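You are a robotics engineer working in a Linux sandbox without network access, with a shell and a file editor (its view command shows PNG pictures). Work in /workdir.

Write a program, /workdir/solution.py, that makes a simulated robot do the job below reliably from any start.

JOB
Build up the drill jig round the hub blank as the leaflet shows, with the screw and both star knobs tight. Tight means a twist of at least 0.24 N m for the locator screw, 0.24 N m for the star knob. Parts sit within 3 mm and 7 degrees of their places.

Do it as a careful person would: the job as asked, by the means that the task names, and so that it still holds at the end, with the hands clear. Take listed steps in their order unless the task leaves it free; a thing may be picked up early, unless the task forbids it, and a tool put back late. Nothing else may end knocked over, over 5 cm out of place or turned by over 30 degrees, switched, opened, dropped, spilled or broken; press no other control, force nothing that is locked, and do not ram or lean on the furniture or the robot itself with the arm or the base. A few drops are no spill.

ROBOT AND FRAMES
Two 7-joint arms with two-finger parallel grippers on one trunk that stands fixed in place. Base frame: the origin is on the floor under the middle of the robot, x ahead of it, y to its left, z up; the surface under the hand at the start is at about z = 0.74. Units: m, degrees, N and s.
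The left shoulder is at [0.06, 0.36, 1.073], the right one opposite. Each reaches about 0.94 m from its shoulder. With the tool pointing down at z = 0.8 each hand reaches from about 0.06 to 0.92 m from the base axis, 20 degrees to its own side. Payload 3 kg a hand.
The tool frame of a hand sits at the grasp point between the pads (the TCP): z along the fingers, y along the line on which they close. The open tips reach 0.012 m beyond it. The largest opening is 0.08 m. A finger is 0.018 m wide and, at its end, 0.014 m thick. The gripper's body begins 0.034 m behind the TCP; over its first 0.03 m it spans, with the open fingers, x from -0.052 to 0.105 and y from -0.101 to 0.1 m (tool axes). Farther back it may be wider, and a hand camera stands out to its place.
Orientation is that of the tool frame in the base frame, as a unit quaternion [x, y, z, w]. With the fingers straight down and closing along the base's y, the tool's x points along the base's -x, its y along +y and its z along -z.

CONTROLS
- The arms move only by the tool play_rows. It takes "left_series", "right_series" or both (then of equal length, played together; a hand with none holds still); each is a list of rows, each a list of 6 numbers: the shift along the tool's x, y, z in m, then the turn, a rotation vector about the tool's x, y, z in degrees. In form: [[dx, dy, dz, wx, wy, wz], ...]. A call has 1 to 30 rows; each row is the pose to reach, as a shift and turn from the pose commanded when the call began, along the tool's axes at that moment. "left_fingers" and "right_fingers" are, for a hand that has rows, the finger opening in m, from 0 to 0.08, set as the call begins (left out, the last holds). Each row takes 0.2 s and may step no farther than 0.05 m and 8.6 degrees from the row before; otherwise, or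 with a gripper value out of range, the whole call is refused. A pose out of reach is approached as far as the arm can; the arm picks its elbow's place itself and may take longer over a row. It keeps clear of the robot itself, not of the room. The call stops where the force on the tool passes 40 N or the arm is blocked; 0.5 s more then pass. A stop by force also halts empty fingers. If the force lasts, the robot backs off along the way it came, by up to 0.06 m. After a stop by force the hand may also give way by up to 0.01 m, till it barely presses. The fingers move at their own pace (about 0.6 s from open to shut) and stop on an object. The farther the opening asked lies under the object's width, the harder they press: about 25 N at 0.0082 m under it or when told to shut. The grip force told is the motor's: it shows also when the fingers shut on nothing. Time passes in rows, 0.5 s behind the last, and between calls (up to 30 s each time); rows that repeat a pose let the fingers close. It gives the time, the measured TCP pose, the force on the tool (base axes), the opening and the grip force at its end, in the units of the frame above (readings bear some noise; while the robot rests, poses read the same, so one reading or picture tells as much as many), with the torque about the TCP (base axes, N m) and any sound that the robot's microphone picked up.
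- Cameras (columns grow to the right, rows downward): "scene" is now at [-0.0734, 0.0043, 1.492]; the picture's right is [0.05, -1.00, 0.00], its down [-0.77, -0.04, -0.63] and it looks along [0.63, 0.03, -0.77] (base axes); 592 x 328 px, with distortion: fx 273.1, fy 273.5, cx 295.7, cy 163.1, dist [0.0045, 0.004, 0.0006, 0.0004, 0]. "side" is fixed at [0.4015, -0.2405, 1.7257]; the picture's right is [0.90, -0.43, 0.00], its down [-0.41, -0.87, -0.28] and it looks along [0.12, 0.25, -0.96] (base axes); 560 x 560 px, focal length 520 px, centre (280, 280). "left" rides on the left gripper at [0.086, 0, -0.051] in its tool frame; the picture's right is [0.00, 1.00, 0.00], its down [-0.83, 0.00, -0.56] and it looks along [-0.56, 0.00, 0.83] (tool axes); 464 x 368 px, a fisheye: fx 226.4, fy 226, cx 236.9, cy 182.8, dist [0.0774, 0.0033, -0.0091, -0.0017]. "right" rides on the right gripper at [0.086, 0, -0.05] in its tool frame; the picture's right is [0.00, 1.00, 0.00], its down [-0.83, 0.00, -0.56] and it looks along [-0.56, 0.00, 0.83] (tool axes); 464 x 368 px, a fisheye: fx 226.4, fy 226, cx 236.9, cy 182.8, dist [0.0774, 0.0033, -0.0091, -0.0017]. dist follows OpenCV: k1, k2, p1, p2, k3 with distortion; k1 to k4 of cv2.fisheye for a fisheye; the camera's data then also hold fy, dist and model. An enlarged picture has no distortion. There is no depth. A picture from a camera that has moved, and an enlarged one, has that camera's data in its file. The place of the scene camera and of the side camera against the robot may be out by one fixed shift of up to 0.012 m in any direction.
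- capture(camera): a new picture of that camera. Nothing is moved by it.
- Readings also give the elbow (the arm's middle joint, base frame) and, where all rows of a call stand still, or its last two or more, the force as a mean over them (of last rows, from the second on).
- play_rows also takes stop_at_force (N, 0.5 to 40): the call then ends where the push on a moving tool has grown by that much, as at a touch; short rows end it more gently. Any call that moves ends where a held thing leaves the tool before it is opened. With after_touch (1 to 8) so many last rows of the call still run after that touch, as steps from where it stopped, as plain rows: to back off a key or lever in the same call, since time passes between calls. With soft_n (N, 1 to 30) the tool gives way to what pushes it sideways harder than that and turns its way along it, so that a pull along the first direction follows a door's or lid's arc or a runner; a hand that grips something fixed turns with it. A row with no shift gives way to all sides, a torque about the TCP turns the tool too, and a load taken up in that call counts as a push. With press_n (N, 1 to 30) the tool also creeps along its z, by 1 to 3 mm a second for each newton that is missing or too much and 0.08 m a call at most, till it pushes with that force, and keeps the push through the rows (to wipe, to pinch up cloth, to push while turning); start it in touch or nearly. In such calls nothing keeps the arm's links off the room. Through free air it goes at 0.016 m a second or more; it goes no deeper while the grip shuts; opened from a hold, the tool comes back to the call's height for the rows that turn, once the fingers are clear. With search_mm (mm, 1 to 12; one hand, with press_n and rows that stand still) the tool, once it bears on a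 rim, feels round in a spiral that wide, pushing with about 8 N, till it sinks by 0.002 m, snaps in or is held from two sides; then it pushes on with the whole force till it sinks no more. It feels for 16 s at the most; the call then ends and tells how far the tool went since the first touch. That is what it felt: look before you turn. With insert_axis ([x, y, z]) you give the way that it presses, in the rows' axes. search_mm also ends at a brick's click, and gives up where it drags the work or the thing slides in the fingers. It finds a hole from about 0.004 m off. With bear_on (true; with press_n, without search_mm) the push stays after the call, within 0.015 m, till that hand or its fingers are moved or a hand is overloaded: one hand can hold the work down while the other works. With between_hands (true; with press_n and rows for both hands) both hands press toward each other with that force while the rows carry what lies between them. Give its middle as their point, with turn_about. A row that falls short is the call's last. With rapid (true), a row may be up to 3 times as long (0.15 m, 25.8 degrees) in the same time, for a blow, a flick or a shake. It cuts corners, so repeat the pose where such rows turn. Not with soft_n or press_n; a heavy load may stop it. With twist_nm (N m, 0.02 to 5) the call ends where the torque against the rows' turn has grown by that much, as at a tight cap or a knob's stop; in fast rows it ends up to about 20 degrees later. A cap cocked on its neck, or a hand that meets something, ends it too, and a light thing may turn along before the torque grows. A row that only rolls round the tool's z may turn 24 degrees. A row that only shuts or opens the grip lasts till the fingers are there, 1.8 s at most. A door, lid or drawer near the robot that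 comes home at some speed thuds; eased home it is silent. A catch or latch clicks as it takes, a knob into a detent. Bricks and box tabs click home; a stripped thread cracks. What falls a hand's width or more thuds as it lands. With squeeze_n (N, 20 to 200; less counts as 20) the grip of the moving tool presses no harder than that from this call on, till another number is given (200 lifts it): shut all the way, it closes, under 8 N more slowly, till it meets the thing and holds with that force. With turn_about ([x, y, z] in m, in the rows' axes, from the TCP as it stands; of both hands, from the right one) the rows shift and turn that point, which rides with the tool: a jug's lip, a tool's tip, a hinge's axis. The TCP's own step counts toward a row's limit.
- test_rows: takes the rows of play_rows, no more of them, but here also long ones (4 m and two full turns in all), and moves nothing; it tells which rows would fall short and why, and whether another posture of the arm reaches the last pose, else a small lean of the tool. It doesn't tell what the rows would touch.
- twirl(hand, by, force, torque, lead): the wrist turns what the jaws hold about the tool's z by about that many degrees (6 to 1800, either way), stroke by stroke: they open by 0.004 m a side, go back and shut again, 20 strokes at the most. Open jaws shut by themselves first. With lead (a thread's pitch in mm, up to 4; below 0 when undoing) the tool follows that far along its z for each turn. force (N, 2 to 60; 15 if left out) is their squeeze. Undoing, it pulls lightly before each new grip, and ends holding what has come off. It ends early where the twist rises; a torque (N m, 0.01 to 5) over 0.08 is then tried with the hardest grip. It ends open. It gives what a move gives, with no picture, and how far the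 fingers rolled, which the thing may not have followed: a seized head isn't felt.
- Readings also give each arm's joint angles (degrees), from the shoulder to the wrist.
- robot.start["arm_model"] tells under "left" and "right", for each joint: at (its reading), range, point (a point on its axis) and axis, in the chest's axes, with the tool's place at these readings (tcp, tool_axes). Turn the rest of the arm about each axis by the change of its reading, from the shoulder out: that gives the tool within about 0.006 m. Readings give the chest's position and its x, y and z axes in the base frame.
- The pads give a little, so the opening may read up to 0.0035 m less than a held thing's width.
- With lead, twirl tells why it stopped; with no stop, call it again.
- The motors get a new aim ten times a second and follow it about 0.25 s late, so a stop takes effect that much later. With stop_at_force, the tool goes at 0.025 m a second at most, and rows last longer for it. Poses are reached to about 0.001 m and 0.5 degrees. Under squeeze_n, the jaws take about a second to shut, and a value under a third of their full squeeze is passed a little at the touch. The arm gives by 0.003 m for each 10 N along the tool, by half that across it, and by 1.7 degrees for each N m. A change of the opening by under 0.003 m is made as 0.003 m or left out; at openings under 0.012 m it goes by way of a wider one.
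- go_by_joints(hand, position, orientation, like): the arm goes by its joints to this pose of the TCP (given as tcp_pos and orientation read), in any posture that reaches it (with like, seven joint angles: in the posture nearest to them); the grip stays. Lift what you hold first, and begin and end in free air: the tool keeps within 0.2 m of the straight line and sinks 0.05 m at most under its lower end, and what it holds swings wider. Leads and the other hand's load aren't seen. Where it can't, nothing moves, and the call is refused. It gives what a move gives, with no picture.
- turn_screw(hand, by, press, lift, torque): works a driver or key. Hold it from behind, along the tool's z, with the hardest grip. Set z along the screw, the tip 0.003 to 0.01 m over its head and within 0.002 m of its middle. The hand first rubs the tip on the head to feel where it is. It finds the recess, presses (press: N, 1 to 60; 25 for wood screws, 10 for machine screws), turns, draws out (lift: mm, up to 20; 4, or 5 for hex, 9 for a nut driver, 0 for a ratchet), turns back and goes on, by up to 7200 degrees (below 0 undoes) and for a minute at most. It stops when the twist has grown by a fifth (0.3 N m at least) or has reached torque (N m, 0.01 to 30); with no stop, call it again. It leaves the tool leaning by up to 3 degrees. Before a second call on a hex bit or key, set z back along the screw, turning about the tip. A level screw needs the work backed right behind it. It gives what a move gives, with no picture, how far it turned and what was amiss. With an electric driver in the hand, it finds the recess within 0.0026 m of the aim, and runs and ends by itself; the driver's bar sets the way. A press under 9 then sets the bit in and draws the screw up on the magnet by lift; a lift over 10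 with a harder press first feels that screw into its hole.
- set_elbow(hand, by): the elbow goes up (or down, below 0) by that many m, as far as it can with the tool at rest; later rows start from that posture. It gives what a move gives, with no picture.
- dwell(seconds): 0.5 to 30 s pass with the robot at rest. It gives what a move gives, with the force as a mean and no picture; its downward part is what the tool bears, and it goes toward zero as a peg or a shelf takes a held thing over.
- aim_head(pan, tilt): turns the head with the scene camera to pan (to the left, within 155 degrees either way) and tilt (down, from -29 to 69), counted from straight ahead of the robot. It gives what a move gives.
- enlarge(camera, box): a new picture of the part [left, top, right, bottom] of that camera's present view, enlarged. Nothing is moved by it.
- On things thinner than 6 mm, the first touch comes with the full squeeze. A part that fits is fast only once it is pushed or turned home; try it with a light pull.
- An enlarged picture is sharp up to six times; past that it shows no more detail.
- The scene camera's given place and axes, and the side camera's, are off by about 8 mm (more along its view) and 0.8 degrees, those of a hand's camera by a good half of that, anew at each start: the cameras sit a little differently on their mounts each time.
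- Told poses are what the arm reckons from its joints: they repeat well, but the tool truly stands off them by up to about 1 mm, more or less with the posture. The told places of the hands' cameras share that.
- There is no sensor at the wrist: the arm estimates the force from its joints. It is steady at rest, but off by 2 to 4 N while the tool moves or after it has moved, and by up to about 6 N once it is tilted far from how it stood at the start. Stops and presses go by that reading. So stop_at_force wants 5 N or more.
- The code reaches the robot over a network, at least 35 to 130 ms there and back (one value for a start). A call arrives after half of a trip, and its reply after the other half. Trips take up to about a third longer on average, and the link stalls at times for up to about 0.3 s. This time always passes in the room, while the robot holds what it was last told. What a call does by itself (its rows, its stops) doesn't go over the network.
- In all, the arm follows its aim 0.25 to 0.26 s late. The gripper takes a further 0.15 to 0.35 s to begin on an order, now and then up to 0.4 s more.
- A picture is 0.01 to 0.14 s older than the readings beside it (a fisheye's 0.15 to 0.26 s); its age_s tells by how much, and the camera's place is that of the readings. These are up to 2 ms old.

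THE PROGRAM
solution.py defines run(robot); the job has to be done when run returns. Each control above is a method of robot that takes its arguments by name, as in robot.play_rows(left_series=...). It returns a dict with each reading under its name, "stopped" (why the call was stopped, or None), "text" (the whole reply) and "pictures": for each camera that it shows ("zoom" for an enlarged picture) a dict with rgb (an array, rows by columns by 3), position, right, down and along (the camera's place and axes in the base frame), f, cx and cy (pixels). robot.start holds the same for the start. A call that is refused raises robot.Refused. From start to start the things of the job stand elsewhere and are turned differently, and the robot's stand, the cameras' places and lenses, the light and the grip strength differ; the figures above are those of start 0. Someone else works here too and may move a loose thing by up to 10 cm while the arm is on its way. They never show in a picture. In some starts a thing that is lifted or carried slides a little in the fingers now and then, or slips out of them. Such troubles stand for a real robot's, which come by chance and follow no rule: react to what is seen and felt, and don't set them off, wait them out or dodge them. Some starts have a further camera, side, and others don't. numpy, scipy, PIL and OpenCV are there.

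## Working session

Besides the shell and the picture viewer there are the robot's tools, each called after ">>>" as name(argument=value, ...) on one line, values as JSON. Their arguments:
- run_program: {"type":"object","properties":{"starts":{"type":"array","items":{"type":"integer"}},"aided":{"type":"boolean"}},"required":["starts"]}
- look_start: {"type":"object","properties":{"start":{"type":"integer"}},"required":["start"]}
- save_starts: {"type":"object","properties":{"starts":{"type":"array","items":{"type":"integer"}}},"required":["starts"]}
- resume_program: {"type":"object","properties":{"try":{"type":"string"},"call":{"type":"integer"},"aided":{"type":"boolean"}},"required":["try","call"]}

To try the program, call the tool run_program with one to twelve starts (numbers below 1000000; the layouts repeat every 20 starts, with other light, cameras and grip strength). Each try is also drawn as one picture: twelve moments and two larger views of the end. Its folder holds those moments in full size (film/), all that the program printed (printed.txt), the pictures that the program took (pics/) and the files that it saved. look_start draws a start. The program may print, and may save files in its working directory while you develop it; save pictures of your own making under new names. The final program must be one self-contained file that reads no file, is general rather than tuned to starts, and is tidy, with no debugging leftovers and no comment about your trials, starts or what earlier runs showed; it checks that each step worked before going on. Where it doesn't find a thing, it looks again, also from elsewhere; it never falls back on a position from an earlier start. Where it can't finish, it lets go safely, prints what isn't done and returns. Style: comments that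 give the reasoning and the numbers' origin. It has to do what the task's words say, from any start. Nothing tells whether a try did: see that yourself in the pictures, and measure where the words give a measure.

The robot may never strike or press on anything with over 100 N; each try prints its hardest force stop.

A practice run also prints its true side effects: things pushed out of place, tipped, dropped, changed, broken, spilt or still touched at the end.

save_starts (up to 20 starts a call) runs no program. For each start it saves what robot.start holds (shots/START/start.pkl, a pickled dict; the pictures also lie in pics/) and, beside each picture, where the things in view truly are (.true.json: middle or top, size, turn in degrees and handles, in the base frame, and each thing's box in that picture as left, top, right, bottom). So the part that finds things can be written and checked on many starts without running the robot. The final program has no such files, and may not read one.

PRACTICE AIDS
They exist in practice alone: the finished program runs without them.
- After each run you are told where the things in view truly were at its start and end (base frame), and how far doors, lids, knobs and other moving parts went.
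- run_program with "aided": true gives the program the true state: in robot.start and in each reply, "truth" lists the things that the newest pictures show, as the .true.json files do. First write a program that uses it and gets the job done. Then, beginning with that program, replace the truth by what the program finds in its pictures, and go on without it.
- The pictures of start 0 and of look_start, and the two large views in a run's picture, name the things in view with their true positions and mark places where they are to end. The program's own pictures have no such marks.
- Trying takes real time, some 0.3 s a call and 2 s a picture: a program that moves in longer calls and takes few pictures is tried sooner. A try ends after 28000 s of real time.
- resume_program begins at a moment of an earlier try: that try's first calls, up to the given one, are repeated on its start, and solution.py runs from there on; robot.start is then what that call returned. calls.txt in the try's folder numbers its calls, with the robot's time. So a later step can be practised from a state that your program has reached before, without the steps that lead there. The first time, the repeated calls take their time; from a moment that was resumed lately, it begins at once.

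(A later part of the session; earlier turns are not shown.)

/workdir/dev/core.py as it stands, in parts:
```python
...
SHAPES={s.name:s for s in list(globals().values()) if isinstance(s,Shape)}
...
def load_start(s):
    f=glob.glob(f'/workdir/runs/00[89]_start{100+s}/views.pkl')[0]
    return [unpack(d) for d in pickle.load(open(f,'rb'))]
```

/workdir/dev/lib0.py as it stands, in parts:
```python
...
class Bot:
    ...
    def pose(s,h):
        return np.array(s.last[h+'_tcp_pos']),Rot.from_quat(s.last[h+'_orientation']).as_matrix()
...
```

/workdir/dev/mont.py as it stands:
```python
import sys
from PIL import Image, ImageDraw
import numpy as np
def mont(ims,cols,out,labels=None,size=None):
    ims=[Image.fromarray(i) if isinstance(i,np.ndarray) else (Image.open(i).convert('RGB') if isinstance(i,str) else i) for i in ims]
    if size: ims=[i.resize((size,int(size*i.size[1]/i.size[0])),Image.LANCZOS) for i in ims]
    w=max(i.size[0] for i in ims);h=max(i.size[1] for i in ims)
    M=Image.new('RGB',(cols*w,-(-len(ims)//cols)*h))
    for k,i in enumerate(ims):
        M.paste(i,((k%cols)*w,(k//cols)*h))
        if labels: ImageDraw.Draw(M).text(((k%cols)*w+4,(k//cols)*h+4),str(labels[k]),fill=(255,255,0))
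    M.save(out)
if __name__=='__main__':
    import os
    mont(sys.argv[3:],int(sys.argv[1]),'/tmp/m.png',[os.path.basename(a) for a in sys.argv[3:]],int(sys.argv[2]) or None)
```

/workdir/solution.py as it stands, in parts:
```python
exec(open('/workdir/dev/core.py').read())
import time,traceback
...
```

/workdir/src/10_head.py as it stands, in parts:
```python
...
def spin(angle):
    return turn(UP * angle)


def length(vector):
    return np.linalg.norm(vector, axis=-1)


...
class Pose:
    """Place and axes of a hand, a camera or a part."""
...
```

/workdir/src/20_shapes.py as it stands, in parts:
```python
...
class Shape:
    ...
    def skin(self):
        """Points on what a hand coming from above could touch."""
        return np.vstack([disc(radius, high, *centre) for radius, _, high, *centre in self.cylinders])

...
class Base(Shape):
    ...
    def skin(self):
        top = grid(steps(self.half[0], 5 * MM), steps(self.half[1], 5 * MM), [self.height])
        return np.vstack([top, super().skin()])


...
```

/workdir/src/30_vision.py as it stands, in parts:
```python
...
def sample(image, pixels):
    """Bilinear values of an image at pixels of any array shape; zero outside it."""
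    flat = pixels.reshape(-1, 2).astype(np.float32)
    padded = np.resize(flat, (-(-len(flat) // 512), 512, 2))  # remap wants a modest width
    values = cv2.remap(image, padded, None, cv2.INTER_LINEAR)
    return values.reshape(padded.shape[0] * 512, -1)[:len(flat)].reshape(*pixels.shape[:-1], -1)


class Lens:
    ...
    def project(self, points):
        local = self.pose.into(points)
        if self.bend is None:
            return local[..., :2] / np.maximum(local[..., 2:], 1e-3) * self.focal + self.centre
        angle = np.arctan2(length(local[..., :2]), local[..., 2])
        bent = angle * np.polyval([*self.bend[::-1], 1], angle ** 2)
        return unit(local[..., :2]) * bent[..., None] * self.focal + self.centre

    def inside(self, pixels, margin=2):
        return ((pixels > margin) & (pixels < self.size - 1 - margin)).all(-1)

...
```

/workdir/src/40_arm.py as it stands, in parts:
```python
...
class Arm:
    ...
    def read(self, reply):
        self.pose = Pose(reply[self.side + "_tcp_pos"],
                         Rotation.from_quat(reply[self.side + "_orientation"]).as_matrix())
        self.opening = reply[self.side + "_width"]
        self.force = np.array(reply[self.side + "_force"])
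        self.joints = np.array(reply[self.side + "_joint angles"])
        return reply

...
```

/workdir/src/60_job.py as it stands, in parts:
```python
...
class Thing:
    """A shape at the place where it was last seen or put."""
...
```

```bash
cd /workdir; cat >> dev/core.py <<'E'
def load_cal(s):
    M=pickle.load(open('/workdir/dev/mounts.pkl','rb')); V=load_start(s)
    for v in V:
        side=v.tag.split()[0] if ' ' in v.tag else 'left'
        v.side=side; v.pose=v.told@Pose(*M[s,side][:2])
    return V,Pose(*M[s,'right'][2:])
def truth_things(s):
    T=pickle.load(open('/workdir/alltruth.pkl','rb'))
    return [Thing(SHAPES[t['name']],Pose([*t['centre'][:2],t['foot_top_z'][0]],spin(t['yaw']+(90 if t['name'] in('jig base','bush plate') else 0)))) for t in T[s%20]]
E
cat > /tmp/a.py <<'E'
exec(open('/workdir/dev/core.py').read())
S={}
for s in range(20):
    V,jig=load_cal(s)
    for v in V:
        if 'survey' not in v.tag: continue
        for t in truth_things(s):
            if t.shape in (BASE,): continue
            P=t.pose.out(t.shape.skin()*[0.75,0.75,1]); px=v.project(P)
            if not v.inside(px).all(): continue
            ang=np.degrees(np.arctan2(length((t.pose.pos-v.pose.pos)[:2]),v.pose.pos[2]-0.76))
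            if ang>50: continue
            S.setdefault(t.shape.name,[]).append(np.median(sample(v.colours,px),0))
for k,a in S.items():
    a=np.array(a); print(k,len(a)); print(np.percentile(a,[0,2,50,98,100],axis=0).T.round(2))
V,jig=load_cal(13); ims=[]
for v in [V[7],V[11],V[19],V[22]]:
    c=v.colours
    ims+=[v.rgb]+[np.clip(128+c[...,k]*g,0,255).astype(np.uint8)[...,None].repeat(3,2) for k,g in ((0,250),(1,500),(2,120))]
mont(ims,4,'/tmp/m.png',size=330)
E
python3 /tmp/a.py 2>&1 | tr -d '\n' | sed 's/\]\]/]]\n/g'
```

```text
hub blank 73[[ 0.09  0.11  0.2   0.24  0.24] [-0.01 -0.    0.01  0.02  0.02] [ 0.07  0.09  0.27  0.74  0.78]]
large drill bush 163[[ 0.12  0.14  0.18  0.21  1.01] [-0.06 -0.06 -0.04 -0.03  0.37] [-1.24 -1.19 -0.95 -0.04  0.38]]
locator screw 78[[ 0.12  0.13  0.17  0.2   0.22] [-0.06 -0.06 -0.05 -0.04 -0.03] [-1.25 -1.21 -0.98 -0.14 -0.03]]
centre locator 92[[ 0.04  0.07  0.21  0.26  0.27] [-0.02 -0.02  0.01  0.02  0.02] [-0.06 -0.03  0.21  0.81  0.91]]
rest button 251[[-0.69 -0.68 -0.6  -0.25  0.93] [-0.03 -0.01  0.01  0.07  0.27] [-0.91 -0.59 -0.24  0.51  0.66]]
bush plate 51[[ 0.71  0.72  1.71  1.82  1.82] [-0.63 -0.62 -0.57 -0.24 -0.23] [-0.79 -0.78 -0.39  0.24  0.25]]
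small drill bush 188[[ 0.09  0.13  1.44  1.6   1.67] [-0.02  0.01  0.4   0.46  0.48] [-0.55 -0.49 -0.18  0.81  0.9 ]]
star knob 161[[ 0.13  0.14  0.16  0.19  1.77] [-0.02 -0.02 -0.01 -0.01  0.56] [-1.   -0.88 -0.54 -0.03  0.08]]
spacer sleeve 155[[ 0.08  0.1   0.21  0.25  0.26] [-0.02 -0.01  0.01  0.01  0.02] [-0.45 -0.12  0.11  0.51  0.56]]
```

View /tmp/m.png

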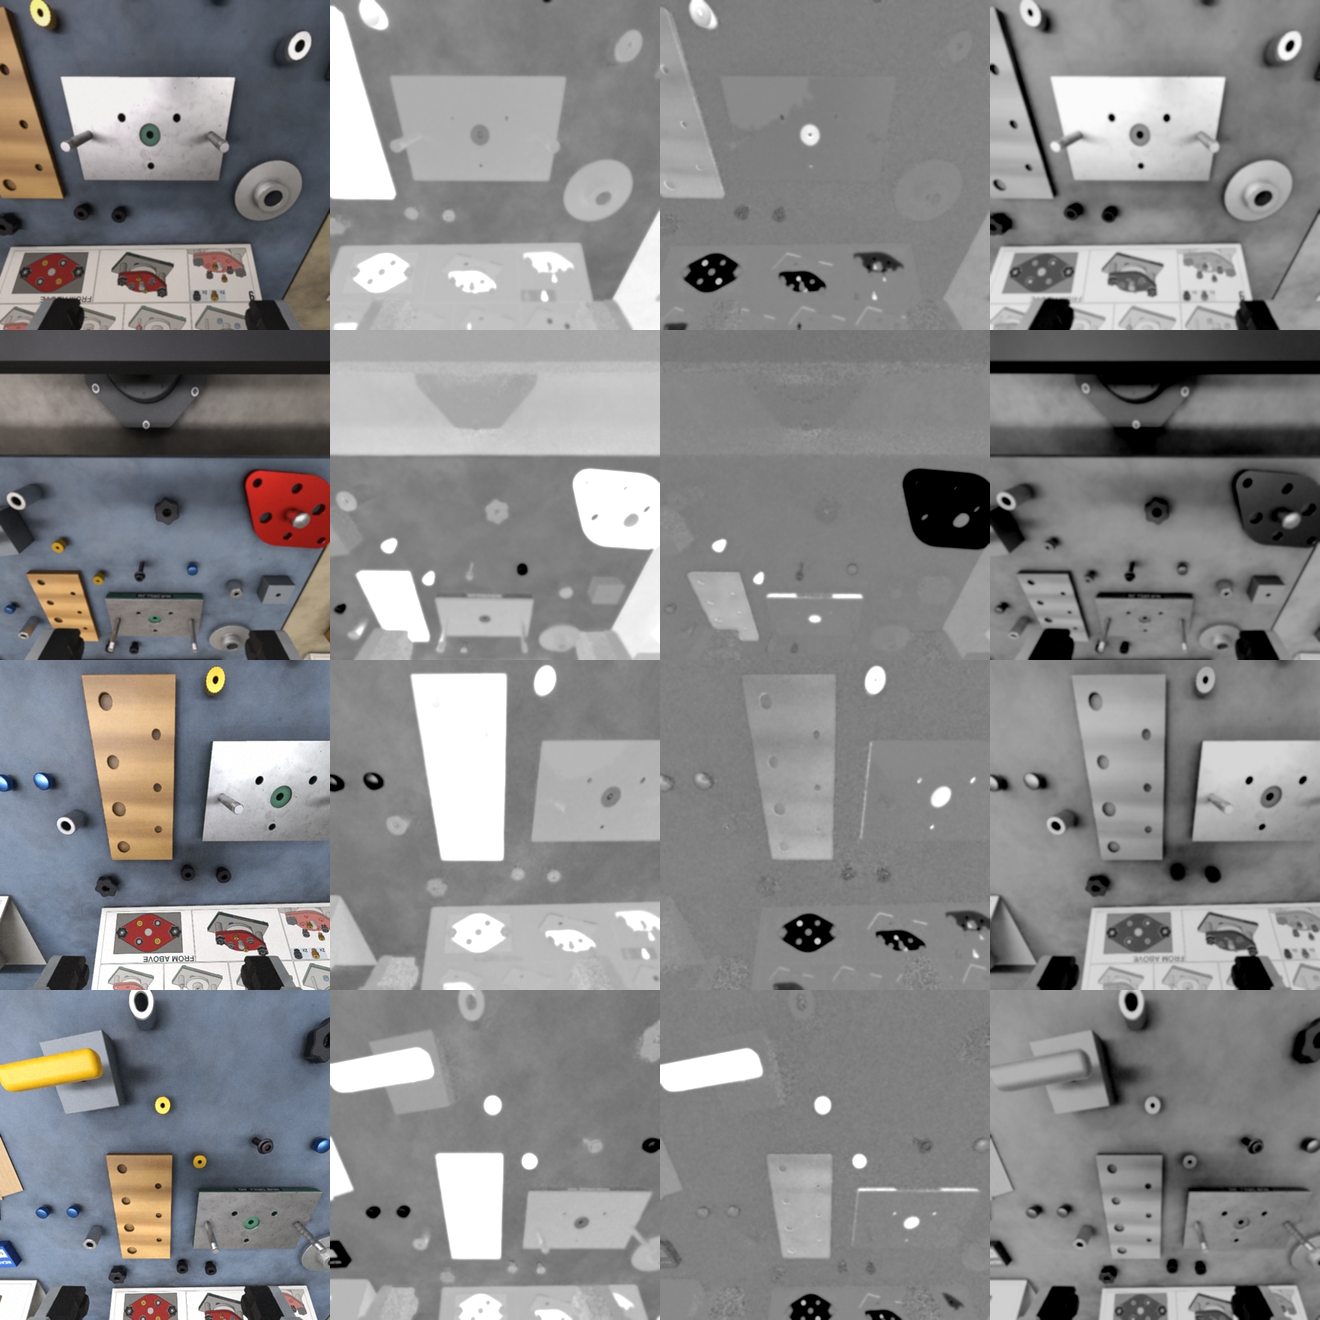

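```bash
cd /workdir && ls && wc -l src/*.py dev/*.py && cat src/10_head.py src/20_shapes.py
```

```text
alltruth.pkl
dev
pics
runs
shots
solution.py
src
start0
  109 src/10_head.py
  220 src/20_shapes.py
  263 src/30_vision.py
  112 src/40_arm.py
  235 src/60_job.py
   66 dev/cal0.py
   70 dev/core.py
   54 dev/lib0.py
   15 dev/mont.py
 1144 total
"""Builds up the hub drill jig as its leaflet shows.

Lengths are in metres and angles in degrees unless a name says otherwise.
"""
import itertools
from functools import cached_property

import cv2
import numpy as np
from scipy import ndimage
from scipy.optimize import least_squares
from scipy.spatial.transform import Rotation

MM = 0.001
TABLE = 0.74  # the bench top, as the task gives it
UP = np.array([0.0, 0.0, 1.0])
DOWN = np.diag([-1.0, 1.0, -1.0])  # the tool's axes: fingers down, closing along y


def turn(vector):
    """Matrix of a rotation vector given in degrees."""
    return Rotation.from_rotvec(vector, degrees=True).as_matrix()


def turn_vector(matrix):
    return Rotation.from_matrix(matrix).as_rotvec(degrees=True)


def spin(angle):
    return turn(UP * angle)


def length(vector):
    return np.linalg.norm(vector, axis=-1)


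def unit(vector):
    return vector / np.maximum(length(vector), 1e-12)[..., None]


def swing(a, b):
    """The shortest rotation that takes direction a to direction b."""
    axis = np.cross(a, b)
    return turn(unit(axis) * np.degrees(np.arctan2(length(axis), a @ b)))


def heading(vector):
    return np.degrees(np.arctan2(vector[1], vector[0]))


def wrap(angle, period=360.0):
    return (angle + period / 2) % period - period / 2


def grid(*axes):
    return np.stack(np.meshgrid(*axes, indexing="ij"), -1).reshape(-1, len(axes))


def steps(reach, step):
    """Evenly spaced values from -reach to reach."""
    count = int(round(reach / step))
    return np.arange(-count, count + 1) * step


class Pose:
    """Place and axes of a hand, a camera or a part."""

    def __init__(self, pos, axes=None):
        self.pos = np.array(pos, float)
        self.axes = np.eye(3) if axes is None else np.array(axes, float)

    def __matmul__(self, other):
        return Pose(self.out(other.pos), self.axes @ other.axes)

    def inverse(self):
        return Pose(-self.pos @ self.axes, self.axes.T)

    def out(self, points):
        return np.asarray(points) @ self.axes.T + self.pos

    def into(self, points):
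        return (np.asarray(points) - self.pos) @ self.axes

    def moved(self, shift):
        return Pose(self.pos + shift, self.axes)

    def raised(self, height):
        return self.moved(UP * height)

    def at_height(self, z):
        return self.raised(z - self.pos[2])

    def nudged(self, step):
        """Shifted by step[:3] and turned about its origin by step[3:] (radians)."""
        return Pose(self.pos + step[:3], turn(np.degrees(step[3:])) @ self.axes)

    @property
    def axis(self):
        return self.axes[:, 2]

    @property
    def yaw(self):
        return heading(self.axes[:, 0])

    @property
    def tilt(self):
        return np.degrees(np.arccos(np.clip(self.axis[2], -1, 1)))


# ---------------------------------------------------------------------------
# Shapes. A shape gives the edges that a camera at `eye` sees of it, as points
# with tangents in its own frame: origin under its middle, z up when it stands.
# All sizes were measured in calibrated close-ups and are written in mm.
# ---------------------------------------------------------------------------

def loop(points):
    return points, unit(np.roll(points, -1, 0) - np.roll(points, 1, 0))


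def ring(radius, height, centre=(0, 0), lobes=0.0):
    """A level circle, or with `lobes` the wavy rim of a six-pointed star."""
    count = int(np.clip(radius / MM * 5, 24, 72))
    angle = np.arange(count) * 2 * np.pi / count
    reach = radius + lobes * np.cos(6 * angle)
    return loop(np.c_[centre[0] + reach * np.cos(angle), centre[1] + reach * np.sin(angle),
                      np.full(count, height)])


def line(start, end, spacing=1.5 * MM):
    start, end = np.array(start, float), np.array(end, float)
    count = int(np.clip(length(end - start) / spacing, 3, 24))
    share = (np.arange(count)[:, None] + 0.5) / count
    return start + share * (end - start), np.tile(unit(end - start), (count, 1))


def flanks(eye, radius, low, high, centre=(0, 0)):
    """The two lines that bound an upright cylinder against its background."""
    towards = eye[:2] - centre
    if length(towards) < 1.5 * radius:
        return []
    half = np.arccos(radius / length(towards))
    angles = np.radians(heading(towards)) + np.array([-half, half])
    feet = np.asarray(centre) + radius * np.c_[np.cos(angles), np.sin(angles)]
    return [line([*foot, low], [*foot, high]) for foot in feet]


def behind_cylinder(points, eye, radius, low, high, centre=(0, 0)):
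    """Which points an upright cylinder hides; it is taken a little small to spare its own edges."""
    radius, low, high = radius - 0.3 * MM, low + 0.1 * MM, high - 0.1 * MM
    ray = eye - points + 1e-9
    cuts = (np.array([low, high]) - points[:, 2:]) / ray[:, 2:]
    enter, leave = np.maximum(cuts.min(1), 0), np.minimum(cuts.max(1), 1)
    start, run = points[:, :2] - centre, ray[:, :2]
    nearest = np.clip(-(start * run).sum(1) / (run * run).sum(1), enter, leave)
    return (enter < leave) & (length(start + nearest[:, None] * run) < radius)


def behind_box(points, eye, low, high):
    ray = eye - points + 1e-9
    first, second = (low - points) / ray, (high - points) / ray
    enter = np.maximum(np.minimum(first, second).max(1), 0)
    return enter < np.minimum(np.maximum(first, second).min(1), 1)


def disc(radius, height, centre=(0, 0)):
    """Points all over a level disc, some 4 mm apart."""
    return np.vstack([ring(r, height, centre)[0] for r in np.arange(radius, 0, -4 * MM)])


class Shape:
    cylinders = ()  # (radius, from, to[, centre]) of what hides things behind it
    grip = width = 0.0  # the TCP's height over its foot, and the fingers' opening, when it is held
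    grip_yaws = np.arange(0, 360, 10)  # the ways the hand may be turned against it

    def skin(self):
        """Points on what a hand coming from above could touch."""
        return np.vstack([disc(radius, high, *centre) for radius, _, high, *centre in self.cylinders])

    def hides(self, points, eye):
        hidden = np.zeros(len(points), bool)
        for cylinder in self.cylinders:
            hidden |= behind_cylinder(points, eye, *cylinder)
        return hidden

    def edges(self, eye):
        points, tangents = (np.concatenate(column) for column in zip(*self.curves(eye)))
        seen = ~self.hides(points, eye)
        return points[seen], tangents[seen]


class Turned(Shape):
    """A stack of cylinders (radius, from, to) with circular edges (radius, height)."""

    def __init__(self, name, paint, grip, width, stack, rings, lobes=0.0):
        self.name, self.paint, self.lobes = name, paint, lobes * MM
        self.grip, self.width = grip * MM, width * MM
        if lobes:
            self.grip_yaws = np.arange(0, 360, 60)  # two lobes on each pad
        self.stack = np.array(stack) * MM
        self.height = self.stack[-1, 2]
        widest = self.stack[:, 0].max()
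        self.radius = widest + self.lobes
        self.rings = [ring(r, h, lobes=self.lobes * (r > 0.8 * widest)) for r, h in np.array(rings) * MM]
        self.cylinders = [(r - self.lobes * (r == widest) / 2, low, high) for r, low, high in self.stack]
        self.smooth = [row for row in self.stack if not (lobes and row[0] == widest)]

    def curves(self, eye):
        return self.rings + [flank for row in self.smooth for flank in flanks(eye, *row)]


def level(radius, angle, height=0.0):
    return np.array([radius * np.cos(np.radians(angle)), radius * np.sin(np.radians(angle)), height])


class Base(Shape):
    """The jig's base; its x points from the recess to the single rear hole, the studs lie on y."""
    name, paint = "jig base", "steel"
    half = np.array([55, 90]) * MM
    height, stud_top, stud_radius = 20 * MM, 86.4 * MM, 5 * MM
    holes = [level(36 * MM, angle, 20 * MM) for angle in (0, 120, 240)]
    studs = [level(72 * MM, angle) for angle in (90, -90)]
    cylinders = [(5 * MM, 20 * MM, 86 * MM, stud[:2]) for stud in studs]

    def curves(self, eye):
        corners = [np.r_[self.half * signs, self.height] for signs in ((1, 1), (1, -1), (-1, -1), (-1, 1))]
        curves = [line(a, b) for a, b in zip(corners, corners[1:] + corners[:1])]
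        curves += [ring(12.6 * MM, self.height)]
        curves += [ring(4.3 * MM, self.height, hole[:2]) for hole in self.holes]
        for stud in self.studs:
            curves += flanks(eye, self.stud_radius, self.height, self.stud_top - 14 * MM, stud[:2])
            curves += [ring(4.1 * MM, self.stud_top, stud[:2])]
        return curves

    def skin(self):
        top = grid(steps(self.half[0], 5 * MM), steps(self.half[1], 5 * MM), [self.height])
        return np.vstack([top, super().skin()])


class Plate(Shape):
    """The bush plate: a rhombus with round corners, long along y, with a handle in its middle."""
    name, paint = "bush plate", "red"
    thickness, height, radius, grip, width = np.array([12, 37, 87, 30, 20]) * MM
    grip_yaws = np.array([0, 180])  # so that the hand's camera sees both stud holes
    large_holes = [level(35 * MM, angle, 12 * MM) for angle in (135, -45)]
    small_holes = [level(35 * MM, angle, 12 * MM) for angle in (45, -135)]
    cylinders = [(9 * MM, 12 * MM, 26 * MM), (10 * MM, 26 * MM, 36 * MM)]

    def __init__(self):
        # The rim is the hull of three circles: its reach in a direction is the largest of theirs.
        angle = np.radians(np.arange(0, 360, 2))
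        self.normals = np.c_[np.cos(angle), np.sin(angle)]
        circles = np.array([(0, 72, 15), (0, -72, 15), (0, 0, 52)]) * MM
        reaches = self.normals @ circles[:, :2].T + circles[:, 2]
        self.reach, touched = reaches.max(1), circles[reaches.argmax(1)]
        hull = touched[:, :2] + touched[:, 2:] * self.normals
        hull = np.vstack([hull, hull[:1]])
        run = np.r_[0, np.cumsum(length(np.diff(hull, axis=0)))]
        even = np.linspace(0, run[-1], 120, endpoint=False)
        self.rim = np.c_[np.interp(even, run, hull[:, 0]), np.interp(even, run, hull[:, 1])]

    def curves(self, eye):
        curves = [loop(np.c_[self.rim, np.full(len(self.rim), self.thickness)])]
        for holes, radius in ((self.large_holes, 8.7), (self.small_holes, 6.7), (Base.studs, 5.8)):
            curves += [ring(radius * MM, self.thickness, hole[:2]) for hole in holes]
        return curves + flanks(eye, *self.cylinders[1])

    def skin(self):
        top = np.vstack([self.rim * share for share in np.arange(1, 0.2, -0.1)])
        return np.vstack([np.c_[top, np.full(len(top), self.thickness)], super().skin()])

    def hides(self, points, eye):
        hidden = super().hides(points, eye)
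        for height in (0, self.thickness - 0.1 * MM):
            share = (height - points[:, 2]) / (eye[2] - points[:, 2])
            crossing = points[:, :2] + share[:, None] * (eye - points)[:, :2]
            hidden |= (share > 0) & (crossing @ self.normals.T < self.reach).all(1)
        return hidden


class Key(Shape):
    """The hex key, standing on its tip: a shaft under a T-handle with round edges that lies along x."""
    name, paint = "hex key", "yellow"
    height, radius, grip, width, rounding = np.array([114, 36, 108, 16, 4]) * MM
    half = np.array([35.5, 7.9, 9.4]) * MM  # of the handle
    grip_yaws = np.array([0, 180])
    cylinders = [(3.3 * MM, 0, 80 * MM)]

    def curves(self, eye):
        curves, middle = flanks(eye, *self.cylinders[0]), UP * (self.height - self.half[2])
        core = self.half - self.rounding
        for along, first, second in (np.roll(np.eye(3), k, 0) for k in range(3)):
            for a, b in itertools.product((first, -first), (second, -second)):
                edge = middle + (a + b) * core
                out = unit(np.cross(along, eye - edge))
                out *= np.sign(out @ a)
                if out @ b > 0:  # only then does this round edge bound the handle against its background
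                    edge = edge + out * self.rounding
                    curves.append(line(edge - along * core, edge + along * core))
        return curves

    def hides(self, points, eye):
        middle, inner = UP * (self.height - self.half[2]), self.half - 0.5 * self.rounding
        return behind_box(points, eye, middle - inner, middle + inner)

    def skin(self):
        return grid(steps(self.half[0], 4 * MM), steps(self.half[1], 4 * MM), [self.height])


# The open tips reach 12 mm past the TCP; each grip height leaves them 1 to 4 mm over the
# surface below the gripped stretch once the part is in place.
BASE, PLATE, KEY = Base(), Plate(), Key()
LOCATOR = Turned("centre locator", "steel", 24, 24, [(12, 0, 24.3), (10.1, 24.3, 27)],
                 [(12, 1), (12, 24.3), (10.1, 27), (4.4, 27), (4.4, 0)])
SCREW = Turned("locator screw", "black", 49.5, 13, [(4, 0, 35), (9, 35, 35.6), (6.5, 35.6, 42.6)],
               [(4, 0.7), (9, 35.3), (6.4, 42.6), (3.8, 42.6)])
BUTTON = Turned("rest button", "blue", 23, 18, [(3.9, 0, 9), (9, 9, 17), (8, 17, 18.6)],
                [(3.7, 0.4), (9, 9), (8, 18.6)])
HUB = Turned("hub blank", "steel", 25, 40, [(46, 0, 9.8), (20, 9.8, 28)],
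             [(46, 0.5), (46, 9.8), (20.2, 9.8), (20.1, 28), (12.4, 28), (12.4, 0)])
SLEEVE = Turned("spacer sleeve", "steel", 39, 22, [(11, 0, 41), (10.2, 41, 42)],
                [(11, 1), (11, 41), (10.2, 42), (5.4, 42), (5.4, 0)])
KNOB = Turned("star knob", "black", 23, 31, [(10, 0, 9.5), (16, 9.5, 22.6)],
              [(10.1, 0.3), (15.9, 9.5), (15.5, 22.6), (5.3, 22.6), (5.3, 0)], lobes=2)
LARGE_BUSH = Turned("large drill bush", "black", 25.5, 22, [(7.9, 0, 12), (10.9, 12, 22)],
                    [(7.4, 0.7), (10.9, 12), (10.9, 22), (4.5, 22), (4.5, 0)])
SMALL_BUSH = Turned("small drill bush", "brass", 25.5, 18, [(5.9, 0, 12), (8.9, 12, 22)],
                    [(5.6, 0.9), (8.9, 12), (8.9, 22), (2.5, 22), (2.5, 0)])
```

```bash
cd /workdir && cat src/30_vision.py
```

```text
# ---------------------------------------------------------------------------
# Pictures, and fitting shapes to their edges
# ---------------------------------------------------------------------------

def sample(image, pixels):
    """Bilinear values of an image at pixels of any array shape; zero outside it."""
    flat = pixels.reshape(-1, 2).astype(np.float32)
    padded = np.resize(flat, (-(-len(flat) // 512), 512, 2))  # remap wants a modest width
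    values = cv2.remap(image, padded, None, cv2.INTER_LINEAR)
    return values.reshape(padded.shape[0] * 512, -1)[:len(flat)].reshape(*pixels.shape[:-1], -1)


class Lens:
    """The geometry of one picture: a pinhole, or a fisheye by OpenCV's model."""

    def __init__(self, picture, pose):
        self.pose = pose
        self.focal = np.array([picture["f"], picture.get("fy", picture["f"])])
        self.centre = np.array([picture["cx"], picture["cy"]])
        self.size = np.array(picture["rgb"].shape[1::-1])
        self.bend = picture["dist"] if picture.get("model") == "fisheye" else None

    def project(self, points):
        local = self.pose.into(points)
        if self.bend is None:
            return local[..., :2] / np.maximum(local[..., 2:], 1e-3) * self.focal + self.centre
        angle = np.arctan2(length(local[..., :2]), local[..., 2])
        bent = angle * np.polyval([*self.bend[::-1], 1], angle ** 2)
        return unit(local[..., :2]) * bent[..., None] * self.focal + self.centre

    def inside(self, pixels, margin=2):
        return ((pixels > margin) & (pixels < self.size - 1 - margin)).all(-1)

    def on_level(self, pixels, height):
        """Where the rays of an enlarged picture's pixels meet a level plane."""
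        rays = np.c_[(np.reshape(pixels, (-1, 2)) - self.centre) / self.focal, np.ones(np.size(pixels) // 2)]
        rays = rays @ self.pose.axes.T
        return self.pose.pos + rays * (height - self.pose.pos[2]) / np.minimum(rays[:, 2:], -0.3)

    def pixel_size(self, point):
        return length(point - self.pose.pos) / self.focal[0]


class Area:
    """A rectangle of the bench, cut into square cells."""

    def __init__(self, low, high, cell):
        self.low, self.cell = np.array(low[:2]), cell
        self.shape = tuple(np.ceil((np.array(high[:2]) - self.low) / cell).astype(int))

    def place(self, cells, height):
        cells = np.asarray(cells)
        return np.concatenate([self.low + cells * self.cell, np.broadcast_to(height, cells.shape[:-1])[..., None]], -1)

    def points(self, height):
        return self.place(np.moveaxis(np.indices(self.shape), 0, -1), height)

    def cells(self, points):
        cells = np.round((points[:, :2] - self.low) / self.cell).astype(int)
        return tuple(cells[((cells >= 0) & (cells < self.shape)).all(1)].T)


def told_camera(picture):
    axes = np.column_stack([picture["right"], picture["down"], picture["along"]])
    return Pose(picture["position"], Rotation.from_matrix(axes).as_matrix())


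class View(Lens):
    """A hand camera's picture, with the camera's calibrated pose and the hand's pose and opening."""

    def __init__(self, picture, mount, tool, opening):
        self.told = told_camera(picture)
        super().__init__(picture, self.told @ mount)
        self.rgb, self.tool, self.opening = picture["rgb"], tool, opening
        self.blockers = []  # (shape, pose) of things known to stand in the picture
        # In the logarithm, edges on black parts count like those on bright ones.
        self.shade = np.log(self.rgb.astype(np.float32) + 20)
        self.fields = {}

    @cached_property
    def colours(self):
        """Warmth, greenness and lightness of each pixel against the bench top's, as logarithms.

        The colour cast changes from picture to picture. The bench top serves as
        the reference because it is the bluest large surface in sight.
        """
        logs = np.log(cv2.GaussianBlur(self.rgb.astype(np.float32), (0, 0), 1.2) + 8)
        colours = logs @ np.array([[1, -0.5, 1 / 3], [0, 1, 1 / 3], [-1, -0.5, 1 / 3]], np.float32)
        some = colours[::4, ::4].reshape(-1, 3)
        bench = some[abs(some[:, 0] - np.percentile(some[:, 0], 12)) < 0.08]
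        return colours - np.median(bench, 0)

    def slopes(self, blur):
        smooth = cv2.GaussianBlur(self.shade, (0, 0), blur)
        return [cv2.Sobel(smooth, -1, *order, scale=blur / 8) for order in ((1, 0), (0, 1))]

    def from_above(self, image, area, height):
        """The image as it lies on a level plane, in the cells of an Area."""
        pixels = self.project(area.points(height))
        return sample(image, pixels), self.inside(pixels, 4)

    def edge_field(self, blur):
        """Per pixel the edge's doubled direction as a vector, whose length saturates at 1.

        Doubling makes dark-to-bright and bright-to-dark the same, as shiny
        parts need, and lets clutter average out to zero.
        """
        blur = float(np.clip(2 ** (round(2 * np.log2(blur)) / 2), 0.7, 8))
        if blur not in self.fields:
            across, down = self.slopes(max(0.7, blur * 0.6))
            field = np.stack([(across ** 2 - down ** 2).mean(2), 2 * (across * down).mean(2)], 2)
            field /= length(field)[..., None] + 0.03 ** 2  # half value: a step of 8 % in brightness
            self.fields[blur] = cv2.GaussianBlur(field, (0, 0), blur * 0.5)
        return self.fields[blur]

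    def shows(self, points, own=None):
        """Which points lie in the picture, hidden neither by the fingers nor by another shape."""
        seen = self.inside(self.project(points))
        for shape, pose in self.blockers:
            if shape is not own:
                seen &= ~shape.hides(pose.into(points), pose.into(self.pose.pos))
        local, eye = self.tool.into(points), self.tool.into(self.pose.pos)
        for low, high in hand_boxes(self.opening)[:7]:
            seen &= ~behind_box(local, eye, low - 0.5 * MM, high + 0.5 * MM)
        return seen

    def outline(self, shape, pose):
        """The shape's visible edge points (base frame), their pixels and their normals there."""
        points, tangents = shape.edges(pose.into(self.pose.pos))
        points, tangents = pose.out(points), tangents @ pose.axes.T
        seen = self.shows(points, shape)
        points, tangents = points[seen], tangents[seen]
        pixels = self.project(points)
        along = unit(self.project(points + 0.1 * MM * tangents) - pixels)
        return points, pixels, along[:, ::-1] * [1, -1]


def agreement(views, shape, pose, shifts, slack):
    """How well the shape's edges match the views (0 to 1) at each shift, within `slack`."""
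    total, count = np.zeros(len(shifts)), 0
    for view in views:
        points, _, normals = view.outline(shape, pose)
        if len(points):
            field = view.edge_field(slack / view.pixel_size(pose.pos))
            found = sample(field, view.project(points + shifts[:, None]))
            wanted = np.c_[normals[:, 0] ** 2 - normals[:, 1] ** 2, 2 * normals.prod(1)]
            total += (found * wanted).sum((1, 2))
            count += len(points)
    return total / max(count, 30)


def match(views, shape, pose, slack=0.3 * MM):
    return agreement(views, shape, pose, np.zeros((1, 3)), slack)[0]


def search(views, shape, poses, shifts, slack):
    """The best of the poses, each tried at all shifts."""
    scores = np.array([agreement(views, shape, pose, shifts, slack) for pose in poses])
    which, where = np.unravel_index(scores.argmax(), scores.shape)
    return poses[which].moved(shifts[where])


def edge_gaps(view, shape, pose, reach):
    """Looks across each edge of the shape for the picture's edge.

    Gives the points, the direction in which each one's move shows in the
    picture, how far it has to move that way, and a weight.
    """
    points, pixels, normals = view.outline(shape, pose)
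    if not len(points):
        return points, points, np.zeros(0), np.zeros(0)
    span = max(reach / view.pixel_size(pose.pos), 1.5)
    offsets = steps(1.5 * span, 0.5)
    spots = pixels[:, None] + offsets[:, None] * normals[:, None]
    across, down = (sample(slope, spots) for slope in view.slopes(1.0))
    strength = length(across * normals[:, None, :1] + down * normals[:, None, 1:])
    peak = np.zeros_like(strength, bool)
    peak[:, 1:-1] = (strength[:, 1:-1] >= strength[:, :-2]) & (strength[:, 1:-1] > strength[:, 2:])
    merit = peak * strength / (strength + 0.1) * np.exp(-0.5 * (offsets / span) ** 2)
    rows, best = np.arange(len(points)), np.clip(merit.argmax(1), 1, len(offsets) - 2)
    before, at, after = (strength[rows, best + k] for k in (-1, 0, 1))
    gap = offsets[best] + 0.25 * np.clip((before - after) / (before - 2 * at + after - 1e-9), -1, 1)
    # Pixels along the normal for a metre along each of the base's axes.
    rate = np.stack([((view.project(points + 0.1 * MM * axis) - pixels) * normals).sum(1)
                     for axis in np.eye(3)], 1) / (0.1 * MM)
    weight = peak[rows, best] * at ** 2 / (at ** 2 + 0.04 ** 2)
    return points, unit(rate), gap / length(rate), weight


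def robust_step(design, gaps, weights, prior, drift, scale):
    """Least squares that discounts gaps over `scale`; `prior` holds the unknowns' deviations.

    Neighbouring edge points err together, so each counts as good to 0.5 mm only.
    """
    step = np.zeros(design.shape[1])
    for _ in range(6):
        trust = weights / (1 + ((gaps - design @ step) / scale) ** 2) / (0.5 * MM) ** 2
        step = np.linalg.solve((design.T * trust) @ design + np.diag(prior ** -2.0),
                               (design.T * trust) @ gaps - drift / prior ** 2)
    return step


def deviations(shift, rise, tilt, yaw):
    return np.r_[shift, shift, rise, np.radians([tilt, tilt, yaw])]


def refine(views, shape, pose, prior, reach=1.2 * MM):
    """Moves the pose until the shape's edges lie on the pictures' edges."""
    drift = np.zeros(6)
    for span in np.geomspace(reach, 0.35 * MM, 5):
        found = [edge_gaps(view, shape, pose, span) for view in views]
        points, ways, gaps, weights = (np.concatenate(column) for column in zip(*found))
        design = np.c_[ways, np.cross(points - pose.pos, ways)]
        step = robust_step(design, gaps, weights, prior, drift, span / 2)
        pose, drift = pose.nudged(step), drift + step
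    return pose


def locate(views, shape, pose, reach, prior, yaws=(0,)):
    """Finds a shape whose place is known to within `reach` sideways; gives its pose and its match."""
    step = max(reach / 6, 0.5 * MM)
    poses = [Pose(pose.pos, spin(yaw) @ pose.axes) for yaw in yaws]
    pose = search(views, shape, poses, grid(steps(reach, step), steps(reach, step), [0]), step)
    pose = refine(views, shape, pose, prior, max(step, 1.2 * MM))
    return pose, match(views, shape, pose)


def fit_mount(views, fits, jig):
    """The camera's offset on its mount, and the jig's pose, from the jig as fitted in each view alone."""
    marks = np.array([*BASE.holes, *(stud + UP * BASE.height for stud in BASE.studs)])
    seen = [view.project(fit.out(marks)) for view, fit in zip(views, fits)]
    prior = np.r_[[5 * MM] * 3, np.radians([0.5] * 3), deviations(0.02, 0.02, 0.4, 10)]

    def unpack(values):
        return Pose(np.zeros(3)).nudged(values[:6]), jig.nudged(values[6:])

    def errors(values):
        mount, pose = unpack(values)
        gaps = []
        for view, pixels in zip(views, seen):
            view.pose = view.told @ mount
            gaps.append((view.project(pose.out(marks)) - pixels) * view.pixel_size(pose.pos))
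        return np.r_[np.ravel(gaps) / (0.3 * MM), values / prior]

    best = least_squares(errors, np.zeros(12), x_scale=prior, loss="soft_l1").x
    return *unpack(best), np.sqrt(np.mean(errors(best)[:-12] ** 2)) * 0.3 * MM


def hand_boxes(opening):
    """The hand as boxes (low corner, high corner) in the tool frame: fingers first, then the rest."""
    half = opening / 2 / MM
    boxes = []
    for width, inner, outer, back, front in ((9, 0.5, 14, -7, 12), (10, 5, 20, -16, -7),
                                             (10.5, 6, 27, -34, -16)):
        boxes += [((-width, half + inner, back), (width, half + outer, front)),
                  ((-width, -half - outer, back), (width, -half - inner, front))]
    boxes += [((-23, -101, -100), (23, 101, -34)),  # body
              ((-52, -17, -100), (-23, 17, -48)),  # the small box on its back
              ((23, -17, -100), (106, 17, -48)),  # camera and its arm
              ((-48, -105, -300), (48, 105, -100))]  # wrist, with its handle and cable
    return np.array(boxes) * MM
```

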